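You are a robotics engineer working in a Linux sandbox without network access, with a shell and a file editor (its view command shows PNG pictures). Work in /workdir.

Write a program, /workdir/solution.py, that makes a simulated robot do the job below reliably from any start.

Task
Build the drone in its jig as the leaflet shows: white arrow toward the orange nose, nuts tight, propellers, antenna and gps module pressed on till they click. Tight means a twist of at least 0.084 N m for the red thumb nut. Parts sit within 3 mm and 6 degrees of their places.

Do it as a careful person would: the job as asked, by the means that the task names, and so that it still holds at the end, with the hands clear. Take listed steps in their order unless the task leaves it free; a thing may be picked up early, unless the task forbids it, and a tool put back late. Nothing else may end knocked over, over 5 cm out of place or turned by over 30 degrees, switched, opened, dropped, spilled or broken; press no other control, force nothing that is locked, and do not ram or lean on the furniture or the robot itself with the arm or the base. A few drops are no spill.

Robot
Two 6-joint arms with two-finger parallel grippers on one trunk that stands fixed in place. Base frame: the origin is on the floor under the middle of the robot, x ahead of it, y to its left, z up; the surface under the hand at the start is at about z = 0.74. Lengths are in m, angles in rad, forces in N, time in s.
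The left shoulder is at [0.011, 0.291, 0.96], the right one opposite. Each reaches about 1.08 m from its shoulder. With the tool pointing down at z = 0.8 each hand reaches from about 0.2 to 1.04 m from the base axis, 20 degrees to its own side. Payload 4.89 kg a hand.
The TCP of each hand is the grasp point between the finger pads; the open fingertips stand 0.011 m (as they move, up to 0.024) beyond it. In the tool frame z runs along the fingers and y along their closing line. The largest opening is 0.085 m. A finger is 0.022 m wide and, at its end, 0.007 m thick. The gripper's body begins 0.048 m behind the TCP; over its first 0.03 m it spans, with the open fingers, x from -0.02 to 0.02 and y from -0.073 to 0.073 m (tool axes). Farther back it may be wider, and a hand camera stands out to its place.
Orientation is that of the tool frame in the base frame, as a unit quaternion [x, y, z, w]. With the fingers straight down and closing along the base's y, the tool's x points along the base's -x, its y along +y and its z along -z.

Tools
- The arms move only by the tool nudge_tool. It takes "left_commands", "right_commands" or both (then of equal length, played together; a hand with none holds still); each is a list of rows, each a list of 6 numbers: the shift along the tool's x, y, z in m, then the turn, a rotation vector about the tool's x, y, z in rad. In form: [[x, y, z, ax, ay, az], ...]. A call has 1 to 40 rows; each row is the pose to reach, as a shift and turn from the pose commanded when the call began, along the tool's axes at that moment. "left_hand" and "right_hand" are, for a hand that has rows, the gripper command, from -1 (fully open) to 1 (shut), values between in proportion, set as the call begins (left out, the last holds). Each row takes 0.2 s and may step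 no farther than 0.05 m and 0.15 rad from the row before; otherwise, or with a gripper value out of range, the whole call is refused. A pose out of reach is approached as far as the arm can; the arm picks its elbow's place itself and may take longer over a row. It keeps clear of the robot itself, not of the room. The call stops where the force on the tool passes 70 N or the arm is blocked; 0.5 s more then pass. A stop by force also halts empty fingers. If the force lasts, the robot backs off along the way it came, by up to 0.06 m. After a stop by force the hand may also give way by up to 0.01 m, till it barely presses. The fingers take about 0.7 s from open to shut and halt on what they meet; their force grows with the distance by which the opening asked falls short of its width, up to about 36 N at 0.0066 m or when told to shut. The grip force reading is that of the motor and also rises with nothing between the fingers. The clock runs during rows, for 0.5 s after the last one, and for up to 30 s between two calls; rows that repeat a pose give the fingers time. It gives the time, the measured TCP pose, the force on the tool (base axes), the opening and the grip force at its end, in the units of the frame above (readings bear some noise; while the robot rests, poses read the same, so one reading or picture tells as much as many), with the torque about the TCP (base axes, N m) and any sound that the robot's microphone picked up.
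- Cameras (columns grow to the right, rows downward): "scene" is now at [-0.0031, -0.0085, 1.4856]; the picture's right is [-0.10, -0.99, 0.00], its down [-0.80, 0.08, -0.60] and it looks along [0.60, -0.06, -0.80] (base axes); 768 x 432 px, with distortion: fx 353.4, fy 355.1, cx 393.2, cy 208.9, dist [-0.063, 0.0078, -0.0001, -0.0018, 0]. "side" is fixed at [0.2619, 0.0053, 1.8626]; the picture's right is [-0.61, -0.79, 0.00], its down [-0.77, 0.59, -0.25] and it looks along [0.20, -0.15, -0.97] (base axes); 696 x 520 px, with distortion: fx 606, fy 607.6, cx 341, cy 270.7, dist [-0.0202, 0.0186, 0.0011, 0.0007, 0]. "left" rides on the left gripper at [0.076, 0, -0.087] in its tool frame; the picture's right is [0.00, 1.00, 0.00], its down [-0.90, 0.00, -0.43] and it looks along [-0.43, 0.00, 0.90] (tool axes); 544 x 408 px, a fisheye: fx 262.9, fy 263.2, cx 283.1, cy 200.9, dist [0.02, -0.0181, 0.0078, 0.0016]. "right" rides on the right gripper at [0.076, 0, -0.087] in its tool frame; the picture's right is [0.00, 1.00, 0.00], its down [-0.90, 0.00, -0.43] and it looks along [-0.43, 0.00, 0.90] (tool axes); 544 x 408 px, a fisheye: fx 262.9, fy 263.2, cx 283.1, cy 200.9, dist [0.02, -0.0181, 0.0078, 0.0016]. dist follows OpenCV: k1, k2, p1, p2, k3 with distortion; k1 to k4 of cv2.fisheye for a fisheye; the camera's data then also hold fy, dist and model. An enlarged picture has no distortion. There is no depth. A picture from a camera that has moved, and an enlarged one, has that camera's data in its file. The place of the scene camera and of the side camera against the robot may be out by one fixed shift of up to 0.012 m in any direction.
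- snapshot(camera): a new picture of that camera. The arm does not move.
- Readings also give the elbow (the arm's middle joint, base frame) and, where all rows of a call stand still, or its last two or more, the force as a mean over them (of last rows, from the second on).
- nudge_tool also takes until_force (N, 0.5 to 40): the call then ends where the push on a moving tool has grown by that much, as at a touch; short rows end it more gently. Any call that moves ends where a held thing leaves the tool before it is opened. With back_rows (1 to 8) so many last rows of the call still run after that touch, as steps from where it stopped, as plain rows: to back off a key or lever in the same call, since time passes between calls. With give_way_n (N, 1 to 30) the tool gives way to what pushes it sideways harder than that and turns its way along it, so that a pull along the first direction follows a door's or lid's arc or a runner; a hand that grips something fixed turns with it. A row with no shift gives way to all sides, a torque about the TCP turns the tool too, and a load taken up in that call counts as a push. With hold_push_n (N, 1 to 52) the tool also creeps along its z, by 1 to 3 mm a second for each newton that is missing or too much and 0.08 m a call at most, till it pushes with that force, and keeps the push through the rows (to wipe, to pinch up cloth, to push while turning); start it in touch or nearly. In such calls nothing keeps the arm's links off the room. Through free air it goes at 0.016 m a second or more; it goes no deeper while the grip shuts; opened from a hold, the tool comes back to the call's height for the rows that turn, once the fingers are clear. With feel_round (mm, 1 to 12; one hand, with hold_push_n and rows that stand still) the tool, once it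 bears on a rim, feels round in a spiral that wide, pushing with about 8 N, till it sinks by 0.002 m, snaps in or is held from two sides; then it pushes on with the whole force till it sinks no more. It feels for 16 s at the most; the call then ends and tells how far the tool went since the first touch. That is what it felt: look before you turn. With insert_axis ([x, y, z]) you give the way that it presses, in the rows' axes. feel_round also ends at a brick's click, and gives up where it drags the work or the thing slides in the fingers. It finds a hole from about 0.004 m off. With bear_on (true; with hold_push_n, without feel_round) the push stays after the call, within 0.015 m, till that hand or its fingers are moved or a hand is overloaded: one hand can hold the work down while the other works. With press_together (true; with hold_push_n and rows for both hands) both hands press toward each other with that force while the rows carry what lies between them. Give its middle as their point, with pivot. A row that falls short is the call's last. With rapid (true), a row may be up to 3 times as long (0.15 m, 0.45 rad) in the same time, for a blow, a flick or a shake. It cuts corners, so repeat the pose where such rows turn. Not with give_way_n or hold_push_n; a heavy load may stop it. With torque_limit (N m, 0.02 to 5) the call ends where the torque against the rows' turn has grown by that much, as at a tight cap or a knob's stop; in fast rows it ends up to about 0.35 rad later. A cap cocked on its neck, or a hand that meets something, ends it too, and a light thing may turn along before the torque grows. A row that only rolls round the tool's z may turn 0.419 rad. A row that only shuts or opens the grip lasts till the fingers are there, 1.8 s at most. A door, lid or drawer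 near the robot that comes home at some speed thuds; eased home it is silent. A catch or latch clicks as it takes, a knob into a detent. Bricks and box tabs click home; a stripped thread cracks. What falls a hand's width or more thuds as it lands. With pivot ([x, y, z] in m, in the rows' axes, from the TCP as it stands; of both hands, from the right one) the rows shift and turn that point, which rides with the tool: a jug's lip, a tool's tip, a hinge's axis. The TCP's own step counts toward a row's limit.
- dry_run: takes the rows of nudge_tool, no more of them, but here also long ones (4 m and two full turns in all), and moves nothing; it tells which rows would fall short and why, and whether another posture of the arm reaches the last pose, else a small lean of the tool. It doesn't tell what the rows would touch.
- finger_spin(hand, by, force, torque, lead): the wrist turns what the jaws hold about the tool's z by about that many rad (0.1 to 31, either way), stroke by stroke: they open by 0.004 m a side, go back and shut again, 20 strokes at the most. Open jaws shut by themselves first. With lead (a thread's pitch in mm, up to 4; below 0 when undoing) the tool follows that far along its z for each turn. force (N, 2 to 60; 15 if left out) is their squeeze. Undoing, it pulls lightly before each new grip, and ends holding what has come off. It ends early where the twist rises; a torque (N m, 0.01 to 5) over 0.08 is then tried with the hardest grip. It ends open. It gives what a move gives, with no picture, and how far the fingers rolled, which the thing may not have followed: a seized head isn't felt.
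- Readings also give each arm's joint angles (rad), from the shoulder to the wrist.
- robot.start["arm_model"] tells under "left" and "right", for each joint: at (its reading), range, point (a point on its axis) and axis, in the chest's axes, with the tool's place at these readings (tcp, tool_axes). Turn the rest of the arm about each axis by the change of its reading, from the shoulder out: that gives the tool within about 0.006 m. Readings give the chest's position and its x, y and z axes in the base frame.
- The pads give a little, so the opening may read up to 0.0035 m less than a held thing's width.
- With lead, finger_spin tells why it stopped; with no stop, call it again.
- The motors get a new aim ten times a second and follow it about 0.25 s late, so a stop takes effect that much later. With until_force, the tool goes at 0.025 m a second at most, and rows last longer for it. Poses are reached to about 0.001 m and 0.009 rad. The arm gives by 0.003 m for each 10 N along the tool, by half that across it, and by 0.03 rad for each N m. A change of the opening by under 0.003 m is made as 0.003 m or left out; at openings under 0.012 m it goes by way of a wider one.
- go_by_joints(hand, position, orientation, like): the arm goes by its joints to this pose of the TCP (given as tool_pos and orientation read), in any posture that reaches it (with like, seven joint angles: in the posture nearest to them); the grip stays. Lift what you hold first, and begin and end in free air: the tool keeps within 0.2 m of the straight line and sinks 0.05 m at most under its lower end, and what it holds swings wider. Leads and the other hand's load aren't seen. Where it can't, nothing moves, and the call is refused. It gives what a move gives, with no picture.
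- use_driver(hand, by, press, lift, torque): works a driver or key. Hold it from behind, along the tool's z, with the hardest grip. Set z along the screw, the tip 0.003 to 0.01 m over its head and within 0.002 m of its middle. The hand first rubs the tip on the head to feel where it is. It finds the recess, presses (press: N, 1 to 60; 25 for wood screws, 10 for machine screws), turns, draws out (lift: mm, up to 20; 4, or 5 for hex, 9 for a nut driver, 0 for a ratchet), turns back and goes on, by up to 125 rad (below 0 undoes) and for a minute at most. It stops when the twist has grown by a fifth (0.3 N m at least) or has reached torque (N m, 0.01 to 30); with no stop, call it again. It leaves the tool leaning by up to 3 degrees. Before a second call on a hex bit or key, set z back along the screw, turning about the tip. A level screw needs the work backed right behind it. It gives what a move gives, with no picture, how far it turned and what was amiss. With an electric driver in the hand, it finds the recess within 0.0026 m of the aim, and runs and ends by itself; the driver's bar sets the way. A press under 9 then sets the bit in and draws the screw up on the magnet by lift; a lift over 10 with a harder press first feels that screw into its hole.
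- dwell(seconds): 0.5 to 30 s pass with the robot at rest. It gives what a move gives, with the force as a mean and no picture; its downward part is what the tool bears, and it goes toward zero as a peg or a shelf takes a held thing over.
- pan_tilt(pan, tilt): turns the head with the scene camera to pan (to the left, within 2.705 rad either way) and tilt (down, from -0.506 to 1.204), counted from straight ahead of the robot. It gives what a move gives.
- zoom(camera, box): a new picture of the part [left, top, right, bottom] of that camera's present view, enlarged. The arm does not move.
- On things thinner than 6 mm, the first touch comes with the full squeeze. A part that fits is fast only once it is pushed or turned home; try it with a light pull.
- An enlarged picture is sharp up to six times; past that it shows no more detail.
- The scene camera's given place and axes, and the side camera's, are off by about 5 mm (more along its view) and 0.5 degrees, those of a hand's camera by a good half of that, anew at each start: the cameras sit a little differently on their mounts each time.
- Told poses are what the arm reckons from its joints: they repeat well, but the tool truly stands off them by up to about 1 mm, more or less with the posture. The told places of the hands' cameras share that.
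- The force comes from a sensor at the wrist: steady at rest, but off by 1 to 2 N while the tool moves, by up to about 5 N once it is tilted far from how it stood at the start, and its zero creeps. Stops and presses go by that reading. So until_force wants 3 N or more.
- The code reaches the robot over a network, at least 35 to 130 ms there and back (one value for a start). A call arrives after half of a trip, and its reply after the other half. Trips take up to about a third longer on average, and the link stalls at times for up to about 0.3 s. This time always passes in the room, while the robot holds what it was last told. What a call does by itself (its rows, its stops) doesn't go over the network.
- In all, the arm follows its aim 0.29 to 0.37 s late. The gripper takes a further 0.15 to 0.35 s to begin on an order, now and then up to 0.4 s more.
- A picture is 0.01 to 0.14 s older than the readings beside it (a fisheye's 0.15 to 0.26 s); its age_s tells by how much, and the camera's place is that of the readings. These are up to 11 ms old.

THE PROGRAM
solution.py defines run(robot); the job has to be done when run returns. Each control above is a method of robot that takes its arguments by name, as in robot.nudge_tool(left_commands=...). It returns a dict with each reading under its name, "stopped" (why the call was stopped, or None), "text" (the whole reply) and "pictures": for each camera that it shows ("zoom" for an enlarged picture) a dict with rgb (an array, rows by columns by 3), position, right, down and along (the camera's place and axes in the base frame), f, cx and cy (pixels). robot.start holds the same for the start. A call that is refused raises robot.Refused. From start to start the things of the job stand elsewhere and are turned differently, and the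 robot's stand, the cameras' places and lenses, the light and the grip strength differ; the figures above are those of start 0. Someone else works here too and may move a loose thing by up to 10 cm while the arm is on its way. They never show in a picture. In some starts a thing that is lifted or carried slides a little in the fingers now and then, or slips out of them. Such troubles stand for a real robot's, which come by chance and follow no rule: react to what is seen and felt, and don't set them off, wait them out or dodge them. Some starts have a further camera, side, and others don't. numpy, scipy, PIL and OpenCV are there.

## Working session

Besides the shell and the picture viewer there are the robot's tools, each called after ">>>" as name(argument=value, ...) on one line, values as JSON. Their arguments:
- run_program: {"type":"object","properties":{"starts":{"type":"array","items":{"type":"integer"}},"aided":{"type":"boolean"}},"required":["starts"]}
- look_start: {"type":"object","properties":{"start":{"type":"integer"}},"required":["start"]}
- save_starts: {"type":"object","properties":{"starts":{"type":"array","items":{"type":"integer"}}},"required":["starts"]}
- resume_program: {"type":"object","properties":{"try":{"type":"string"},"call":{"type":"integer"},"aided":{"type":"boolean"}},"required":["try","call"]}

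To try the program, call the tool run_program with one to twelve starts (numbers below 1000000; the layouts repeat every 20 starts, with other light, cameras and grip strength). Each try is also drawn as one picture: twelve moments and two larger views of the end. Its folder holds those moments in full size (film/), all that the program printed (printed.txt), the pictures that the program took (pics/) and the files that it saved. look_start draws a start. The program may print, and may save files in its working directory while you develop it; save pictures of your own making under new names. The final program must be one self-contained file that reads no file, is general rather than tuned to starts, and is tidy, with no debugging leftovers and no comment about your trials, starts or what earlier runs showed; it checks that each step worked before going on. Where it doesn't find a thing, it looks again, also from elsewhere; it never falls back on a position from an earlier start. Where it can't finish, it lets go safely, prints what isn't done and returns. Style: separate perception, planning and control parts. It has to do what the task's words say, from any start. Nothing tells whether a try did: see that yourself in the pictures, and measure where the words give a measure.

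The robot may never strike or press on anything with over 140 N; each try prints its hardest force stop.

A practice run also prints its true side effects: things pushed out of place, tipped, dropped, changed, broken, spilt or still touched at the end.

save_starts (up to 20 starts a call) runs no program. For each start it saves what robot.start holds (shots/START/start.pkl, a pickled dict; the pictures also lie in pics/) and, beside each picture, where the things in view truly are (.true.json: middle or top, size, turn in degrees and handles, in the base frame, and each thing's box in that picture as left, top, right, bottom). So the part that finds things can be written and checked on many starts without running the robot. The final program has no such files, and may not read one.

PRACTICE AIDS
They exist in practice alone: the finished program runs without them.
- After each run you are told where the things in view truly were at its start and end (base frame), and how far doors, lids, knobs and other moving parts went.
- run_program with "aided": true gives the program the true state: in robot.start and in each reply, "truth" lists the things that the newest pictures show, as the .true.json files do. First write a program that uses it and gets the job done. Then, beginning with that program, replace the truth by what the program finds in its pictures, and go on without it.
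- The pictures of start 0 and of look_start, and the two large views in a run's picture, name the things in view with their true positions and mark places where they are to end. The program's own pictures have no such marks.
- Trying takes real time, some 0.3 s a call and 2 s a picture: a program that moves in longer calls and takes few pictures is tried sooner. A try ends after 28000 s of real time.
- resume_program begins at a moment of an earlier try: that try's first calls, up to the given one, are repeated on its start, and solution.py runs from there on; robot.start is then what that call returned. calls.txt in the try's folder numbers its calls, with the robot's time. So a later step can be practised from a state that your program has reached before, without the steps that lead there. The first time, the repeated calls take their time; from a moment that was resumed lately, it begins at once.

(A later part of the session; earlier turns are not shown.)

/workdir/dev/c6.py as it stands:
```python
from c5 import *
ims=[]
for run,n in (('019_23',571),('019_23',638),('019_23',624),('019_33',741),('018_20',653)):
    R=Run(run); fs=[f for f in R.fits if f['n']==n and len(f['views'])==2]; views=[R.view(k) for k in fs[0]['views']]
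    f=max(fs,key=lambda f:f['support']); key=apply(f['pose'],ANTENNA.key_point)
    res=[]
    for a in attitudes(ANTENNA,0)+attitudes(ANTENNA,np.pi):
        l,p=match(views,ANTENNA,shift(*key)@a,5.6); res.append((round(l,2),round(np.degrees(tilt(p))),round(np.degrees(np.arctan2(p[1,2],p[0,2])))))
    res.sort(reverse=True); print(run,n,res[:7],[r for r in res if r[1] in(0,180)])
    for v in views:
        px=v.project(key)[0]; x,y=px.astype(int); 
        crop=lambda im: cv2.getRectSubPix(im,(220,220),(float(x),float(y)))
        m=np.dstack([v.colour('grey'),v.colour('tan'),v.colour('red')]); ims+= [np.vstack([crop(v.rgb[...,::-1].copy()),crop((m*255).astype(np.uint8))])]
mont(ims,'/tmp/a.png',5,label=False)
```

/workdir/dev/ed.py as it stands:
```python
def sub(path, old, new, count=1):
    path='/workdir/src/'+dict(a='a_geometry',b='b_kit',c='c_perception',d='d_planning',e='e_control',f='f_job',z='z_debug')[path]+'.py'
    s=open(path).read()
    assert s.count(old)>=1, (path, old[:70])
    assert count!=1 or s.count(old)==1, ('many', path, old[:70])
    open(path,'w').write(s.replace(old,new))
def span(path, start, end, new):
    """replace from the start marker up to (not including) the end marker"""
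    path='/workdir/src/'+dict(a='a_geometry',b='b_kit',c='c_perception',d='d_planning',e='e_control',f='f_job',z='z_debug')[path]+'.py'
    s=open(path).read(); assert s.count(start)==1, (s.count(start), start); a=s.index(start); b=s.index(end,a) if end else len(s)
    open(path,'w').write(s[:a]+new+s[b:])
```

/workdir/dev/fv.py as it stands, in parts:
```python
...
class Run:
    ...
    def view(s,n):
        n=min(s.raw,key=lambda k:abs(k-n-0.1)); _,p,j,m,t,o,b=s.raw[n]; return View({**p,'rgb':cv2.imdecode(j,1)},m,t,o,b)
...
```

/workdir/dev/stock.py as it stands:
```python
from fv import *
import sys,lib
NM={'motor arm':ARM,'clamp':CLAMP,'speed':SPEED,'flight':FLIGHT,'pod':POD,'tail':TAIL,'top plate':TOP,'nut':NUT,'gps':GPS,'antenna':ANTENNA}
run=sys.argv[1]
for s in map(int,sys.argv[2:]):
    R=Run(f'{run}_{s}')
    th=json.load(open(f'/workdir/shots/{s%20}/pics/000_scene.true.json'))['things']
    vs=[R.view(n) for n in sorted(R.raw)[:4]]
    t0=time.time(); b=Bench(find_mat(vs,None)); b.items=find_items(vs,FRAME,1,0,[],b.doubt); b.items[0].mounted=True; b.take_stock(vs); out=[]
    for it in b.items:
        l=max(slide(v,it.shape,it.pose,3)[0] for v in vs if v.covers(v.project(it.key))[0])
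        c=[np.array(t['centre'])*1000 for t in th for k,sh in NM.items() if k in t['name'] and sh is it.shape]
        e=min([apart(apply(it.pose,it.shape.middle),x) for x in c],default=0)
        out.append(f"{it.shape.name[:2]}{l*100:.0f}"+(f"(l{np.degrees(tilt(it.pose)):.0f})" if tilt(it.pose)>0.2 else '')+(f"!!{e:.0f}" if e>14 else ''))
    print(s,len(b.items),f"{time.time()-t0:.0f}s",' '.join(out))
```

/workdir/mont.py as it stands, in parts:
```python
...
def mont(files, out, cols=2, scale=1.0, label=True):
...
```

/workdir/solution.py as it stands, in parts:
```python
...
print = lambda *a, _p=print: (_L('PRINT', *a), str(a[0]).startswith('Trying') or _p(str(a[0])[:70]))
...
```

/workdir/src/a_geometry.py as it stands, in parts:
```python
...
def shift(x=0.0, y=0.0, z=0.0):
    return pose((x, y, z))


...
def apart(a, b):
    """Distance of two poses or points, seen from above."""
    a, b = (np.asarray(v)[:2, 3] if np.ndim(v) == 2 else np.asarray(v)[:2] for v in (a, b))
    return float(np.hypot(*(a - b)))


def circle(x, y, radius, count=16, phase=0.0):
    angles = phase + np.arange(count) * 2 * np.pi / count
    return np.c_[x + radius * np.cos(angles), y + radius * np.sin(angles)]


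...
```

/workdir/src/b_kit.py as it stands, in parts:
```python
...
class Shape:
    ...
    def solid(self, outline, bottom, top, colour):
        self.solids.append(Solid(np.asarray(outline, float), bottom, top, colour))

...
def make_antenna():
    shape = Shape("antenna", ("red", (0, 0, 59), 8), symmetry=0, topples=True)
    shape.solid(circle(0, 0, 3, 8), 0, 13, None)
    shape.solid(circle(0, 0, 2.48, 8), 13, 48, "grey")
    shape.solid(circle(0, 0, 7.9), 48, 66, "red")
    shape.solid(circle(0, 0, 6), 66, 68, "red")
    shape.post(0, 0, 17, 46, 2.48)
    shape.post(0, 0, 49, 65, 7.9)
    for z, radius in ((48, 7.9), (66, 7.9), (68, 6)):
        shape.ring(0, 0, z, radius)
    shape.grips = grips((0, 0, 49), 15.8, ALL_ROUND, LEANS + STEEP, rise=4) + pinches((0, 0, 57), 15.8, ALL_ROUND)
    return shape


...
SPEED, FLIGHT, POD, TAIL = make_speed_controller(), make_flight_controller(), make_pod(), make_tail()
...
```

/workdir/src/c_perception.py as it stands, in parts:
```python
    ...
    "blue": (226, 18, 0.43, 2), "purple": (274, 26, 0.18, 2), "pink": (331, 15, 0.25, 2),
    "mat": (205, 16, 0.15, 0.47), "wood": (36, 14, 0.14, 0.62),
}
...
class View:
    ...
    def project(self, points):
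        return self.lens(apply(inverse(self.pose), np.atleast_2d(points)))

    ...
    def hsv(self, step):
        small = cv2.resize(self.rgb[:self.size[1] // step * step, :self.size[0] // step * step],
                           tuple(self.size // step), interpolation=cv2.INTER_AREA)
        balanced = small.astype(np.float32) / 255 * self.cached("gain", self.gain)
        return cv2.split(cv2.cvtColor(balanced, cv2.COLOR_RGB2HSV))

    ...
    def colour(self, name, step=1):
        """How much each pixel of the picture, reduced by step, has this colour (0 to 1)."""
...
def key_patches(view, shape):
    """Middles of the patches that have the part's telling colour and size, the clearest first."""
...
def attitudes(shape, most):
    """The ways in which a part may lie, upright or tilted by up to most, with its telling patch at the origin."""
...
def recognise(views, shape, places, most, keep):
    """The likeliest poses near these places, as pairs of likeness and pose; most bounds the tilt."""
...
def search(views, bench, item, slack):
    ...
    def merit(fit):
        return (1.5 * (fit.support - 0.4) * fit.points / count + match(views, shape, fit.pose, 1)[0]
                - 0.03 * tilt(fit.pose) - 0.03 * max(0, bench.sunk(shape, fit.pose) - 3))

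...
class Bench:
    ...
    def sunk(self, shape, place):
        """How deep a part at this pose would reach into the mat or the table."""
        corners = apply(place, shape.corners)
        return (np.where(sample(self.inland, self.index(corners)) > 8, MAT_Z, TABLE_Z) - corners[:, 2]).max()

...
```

View /tmp/a.png

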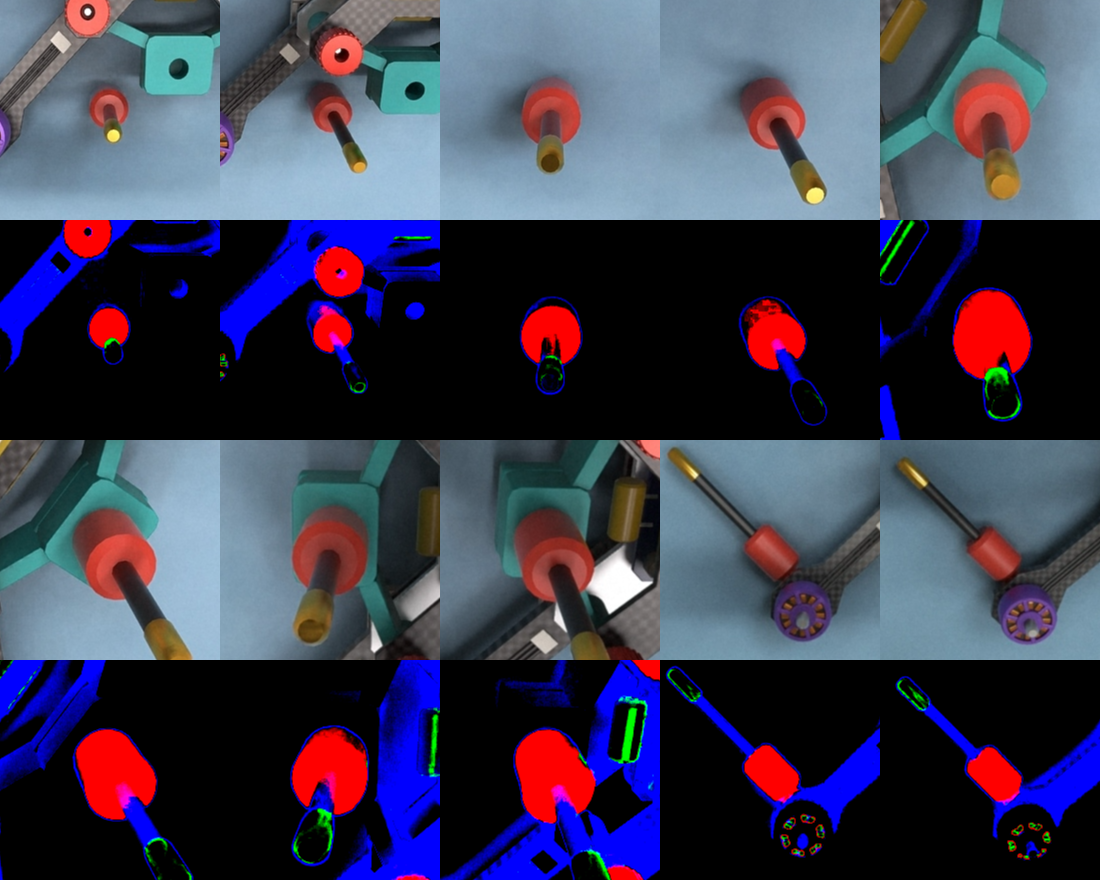

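```bash
cd /workdir/dev && cat > e4.py <<'EOF'
from ed import *
sub('b','shape.solid(circle(0, 0, 3, 8), 0, 13, None)','shape.solid(circle(0, 0, 3, 8), 0, 13, "brass")')
sub('c','''    "mat": (205, 16, 0.15, 0.47), "wood": (36, 14, 0.14, 0.62),''','''    "brass": (42, 14, 0.50, 2), "mat": (205, 16, 0.15, 0.47), "wood": (36, 14, 0.14, 0.62),''')
sub('c','- 0.03 * max(0, bench.sunk(shape, fit.pose) - 3))','- 0.05 * max(0, bench.sunk(shape, fit.pose) - 2.5))')
EOF
python3 e4.py; python3 c6.py | sed 's/np.float64//g'; python3 c5.py 019_23:571 019_23:623 019_23:637 019_33:612 019_33:740 019_33:770 019_36:470 018_20:653 019_33:640 019_33:600 019_36:435 | grep -v "^   "; (python3 stock.py 019 21 22 23 24 27 28 & python3 stock.py 019 29 33 34 35 36 37; wait) | cut -c1-200
```

```text
019_23 571 [((0.75), 23, -165), ((0.74), 23, -150), ((0.69), 23, -135), ((0.65), 23, 180), ((0.63), 0, 0), ((0.57), 23, -120), ((0.55), 180, 15)] [((0.63), 0, 0), ((0.55), 180, 15), ((0.54), 180, 0)]
019_23 638 [((0.66), 23, -135), ((0.66), 23, -150), ((0.66), 23, -165), ((0.62), 23, -120), ((0.59), 0, 0), ((0.57), 180, 15), ((0.57), 180, 0)] [((0.59), 0, 0), ((0.57), 180, 15), ((0.57), 180, 0)]
019_23 624 [((0.71), 23, 135), ((0.71), 0, 0), ((0.67), 23, 150), ((0.65), 180, 15), ((0.65), 23, 165), ((0.65), 23, 120), ((0.64), 180, 0)] [((0.71), 0, 0), ((0.65), 180, 15), ((0.64), 180, 0)]
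019_33 741 [((0.7), 23, -75), ((0.66), 23, -60), ((0.64), 23, -45), ((0.64), 23, -90), ((0.63), 0, 0), ((0.6), 23, -105), ((0.56), 180, 15)] [((0.63), 0, 0), ((0.56), 180, 15), ((0.56), 180, 0)]
018_20 653 [((0.76), 90, 45), ((0.69), 23, 75), ((0.68), 68, 45), ((0.68), 45, 60), ((0.67), 23, -165), ((0.66), 23, 180), ((0.64), 23, -150)] [((0.53), 0, 0), ((0.32), 180, 15), ((0.32), 180, 0)]
019_23 571 antenna old (772.23,-88.16,701.39 yaw -150.06 lean 7.30) 0.72 new (758.53,-94.87,814.02 yaw 179.84 lean 171.64) 0.84 146 1.7s
019_23 624 antenna old (749.44,-67.51,859.30 yaw -179.99 lean 177.35) 0.97 new (749.50,-67.54,859.01 yaw -180.00 lean 177.40) 0.96 150 1.6s
019_23 638 antenna old (593.81,-219.65,817.42 yaw -120.06 lean 179.77) 0.95 new (593.87,-219.58,817.08 yaw -179.96 lean 179.74) 0.95 147 1.0s
019_33 612 antenna old (686.68,-196.70,787.87 yaw -151.99 lean 119.54) 0.77 new (686.82,-196.61,788.08 yaw -151.85 lean 120.16) 0.7 211 1.4s
019_33 741 antenna old (700.96,-119.87,859.44 yaw -179.68 lean 176.33) 0.98 new (700.92,-119.84,859.21 yaw -179.96 lean 176.30) 0.96 171 1.5s
019_33 771 antenna old (700.75,-120.11,858.44 yaw -164.92 lean 176.62) 0.98 new (700.76,-120.10,858.28 yaw 179.99 lean 176.67) 0.97 165 1.6s
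019_36 470 antenna old (431.51,-200.11,816.73 yaw -179.79 lean 179.76) 0.99 new (431.66,-199.92,816.10 yaw -180.00 lean 179.75) 0.95 146 1.0s
018_20 653 antenna old (692.89,-168.14,757.01 yaw -6.72 lean 92.20) 0.81 new (692.63,-168.53,758.90 yaw 63.43 lean 92.59) 0.72 178 1.7s
019_33 642 antenna old (654.09,164.65,752.54 yaw -65.86 lean 88.06) 0.64 new (574.14,82.24,754.05 yaw -45.98 lean 90.37) 0.68 225 1.0s
019_33 601 antenna old (688.41,-193.63,791.34 yaw -151.08 lean 123.72) 0.8 new (686.02,-203.18,769.04 yaw -134.73 lean 102.08) 0.64 196 1.9s
019_36 435 antenna old (750.77,67.48,756.97 yaw 121.03 lean 90.44) 0.85 new (751.54,67.94,755.44 yaw -27.50 lean 90.54) 0.85 234 2.2s
29 21 11s ba78 mo74 mo69 mo67 mo63 to67 cl86 sp52 fl76 ca86 ta87 an73 th93 th91 th89 th86 gp88 pi94 pi61 ye82 ye80
33 21 13s ba78 mo70 mo64 mo60 mo59 to70 cl86 sp70 fl78 ca87 ta87 an73 th96 th92 th91 th89 gp84 pi89 pi88 ye84 ye68
34 21 10s ba79 mo74 mo63 mo61 mo60 to66 cl84 sp68 fl53 ca88 ta83 an74 th94 th92 th87 th86 gp79 pi90 pi90 ye86 ye80
35 21 19s ba78 mo67 mo63 mo62 mo59 to66 cl83 sp50(l44)!!698 fl78 ca79 ta87 an74 th92 th90 th89 th88 gp83 pi92 pi79 ye77 ye71
36 21 12s ba78 mo73 mo68 mo66 mo65 to70 cl85 sp38 fl78 ca78 ta83 an74 th94 th93 th91 th89 gp81 pi91 pi87 ye83 ye81
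37 21 16s ba78 mo68 mo66 mo66 mo60 to69 cl87 sp52 fl78 ca87 ta86 an73 th96 th91 th90 th87 gp82 pi93 pi88 ye86 ye68
21 21 17s ba79 mo71 mo67 mo63 mo60 to66 cl86 sp51 fl71 ca81 ta85 an74 th95 th96 th93 th86 gp82 pi92 pi87 ye80 ye68
22 21 11s ba79 mo68 mo68 mo64 mo60 to67 cl82 sp45 fl81 ca81 ta89 an74 th94 th93 th92 th92 gp85 pi90 pi86 ye85 ye80
23 21 11s ba80 mo72 mo72 mo68 mo64 to66 cl86 sp50(l46)!!699 fl81 ca87 ta85 an75 th93 th92 th89 th91 gp86 pi85 pi77 ye81 ye59
24 21 21s ba79 mo70 mo70 mo66 mo65(l18) to66 cl85 sp55 fl61 ca87 ta89 an73 th93 th92 th91 th91 gp84 pi89 pi85 ye84 ye84
27 21 23s ba78 mo71 mo64 mo55 mo55 to67 cl85 sp50(l48)!!709 fl79 ca75 ta86 an74 th95 th92 th91 th87 gp86 pi89 pi80 ye79 ye78
28 21 10s ba79 mo69 mo69 mo63 mo61 to67 cl84 sp44 fl68 ca76 ta87 an75 th94 th93 th90 th90 gp82 pi89 pi80 ye77 ye65
```

```bash
cd /workdir/dev && grep -h "items" ../runs/019_start{23,27,35}/log.txt | cut -c1-420 | grep -o "('speed[^)]*)" ; cat > c7.py <<'EOF'
from c5 import *
ims=[]
for run,xy in (('019_23',(626,-225)),('019_27',(737,-132)),('019_35',(687,-82)),('019_36',(537,-182)),('019_33',(582,-230))):
    R=Run(run); vs=[R.view(n) for n in sorted(R.raw)[:4]]; p=np.r_[xy,756.]
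    v=max(vs,key=lambda v:np.min([*v.project(p)[0],*(v.size-v.project(p)[0])]))
    l,pl=recognise([v],SPEED,[shift(*p)@a for a in attitudes(SPEED,0)],0,1)[0]
    pts=key_patches(v,SPEED); print(run,round(l,2),[round(apart(q,p)) for q in pts][:8])
    x,y=v.project(p)[0]; crop=lambda im: cv2.resize(cv2.getRectSubPix(im,(110,110),(float(x),float(y))),None,fx=2,fy=2)
    m=np.dstack([v.colour('blue'),v.colour('white'),v.colour('yellow')]); ims+= [np.vstack([crop(v.rgb[...,::-1].copy()),crop((m*255).astype(np.uint8))])]
    h,s,val=v.hsv(1); print('   hsv',[np.percentile(a[int(y)-12:int(y)+12,int(x)-12:int(x)+12],[10,50,90]).round(2).tolist() for a in (h,s,val)])
mont(ims,'/tmp/a.png',5,label=False)
EOF
python3 c7.py
```

```text
('speed', 869, 426)
('speed', 734, -133)
('speed', 926, 576)
019_23 0.26 [20]
   hsv [[196.21, 202.43, 228.34], [0.33, 0.41, 0.51], [0.9, 1.21, 1.23]]
019_27 0.32 [13]
   hsv [[205.08, 208.34, 210.69], [0.38, 0.43, 0.47], [1.19, 1.35, 1.37]]
019_35 0.2 [18]
   hsv [[202.05, 204.85, 226.97], [0.28, 0.36, 0.43], [1.01, 1.28, 1.39]]
019_36 0.38 [8]
   hsv [[206.99, 209.47, 212.26], [0.4, 0.44, 0.49], [1.17, 1.49, 1.55]]
019_33 0.55 [4]
   hsv [[210.59, 212.39, 221.85], [0.5, 0.55, 0.6], [1.09, 1.44, 1.47]]
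```

View /tmp/a.png

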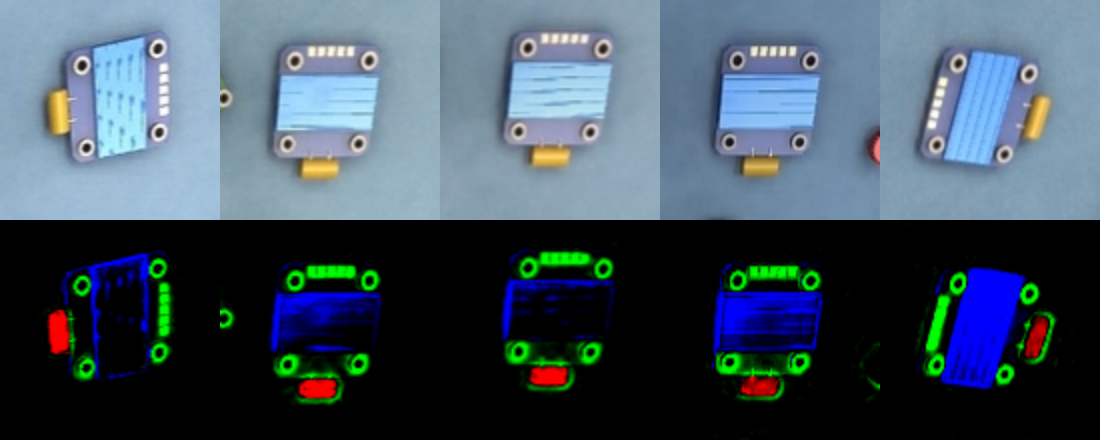

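```bash
cd /workdir; ls; wc -l src/*.py
```

```text
build.py
dev
mont.py
old
pics
runs
shots
solution.py
src
start0
   134 src/a_geometry.py
   414 src/b_kit.py
   645 src/c_perception.py
   313 src/d_planning.py
   188 src/e_control.py
   386 src/f_job.py
   140 src/z_debug.py
  2220 total
```

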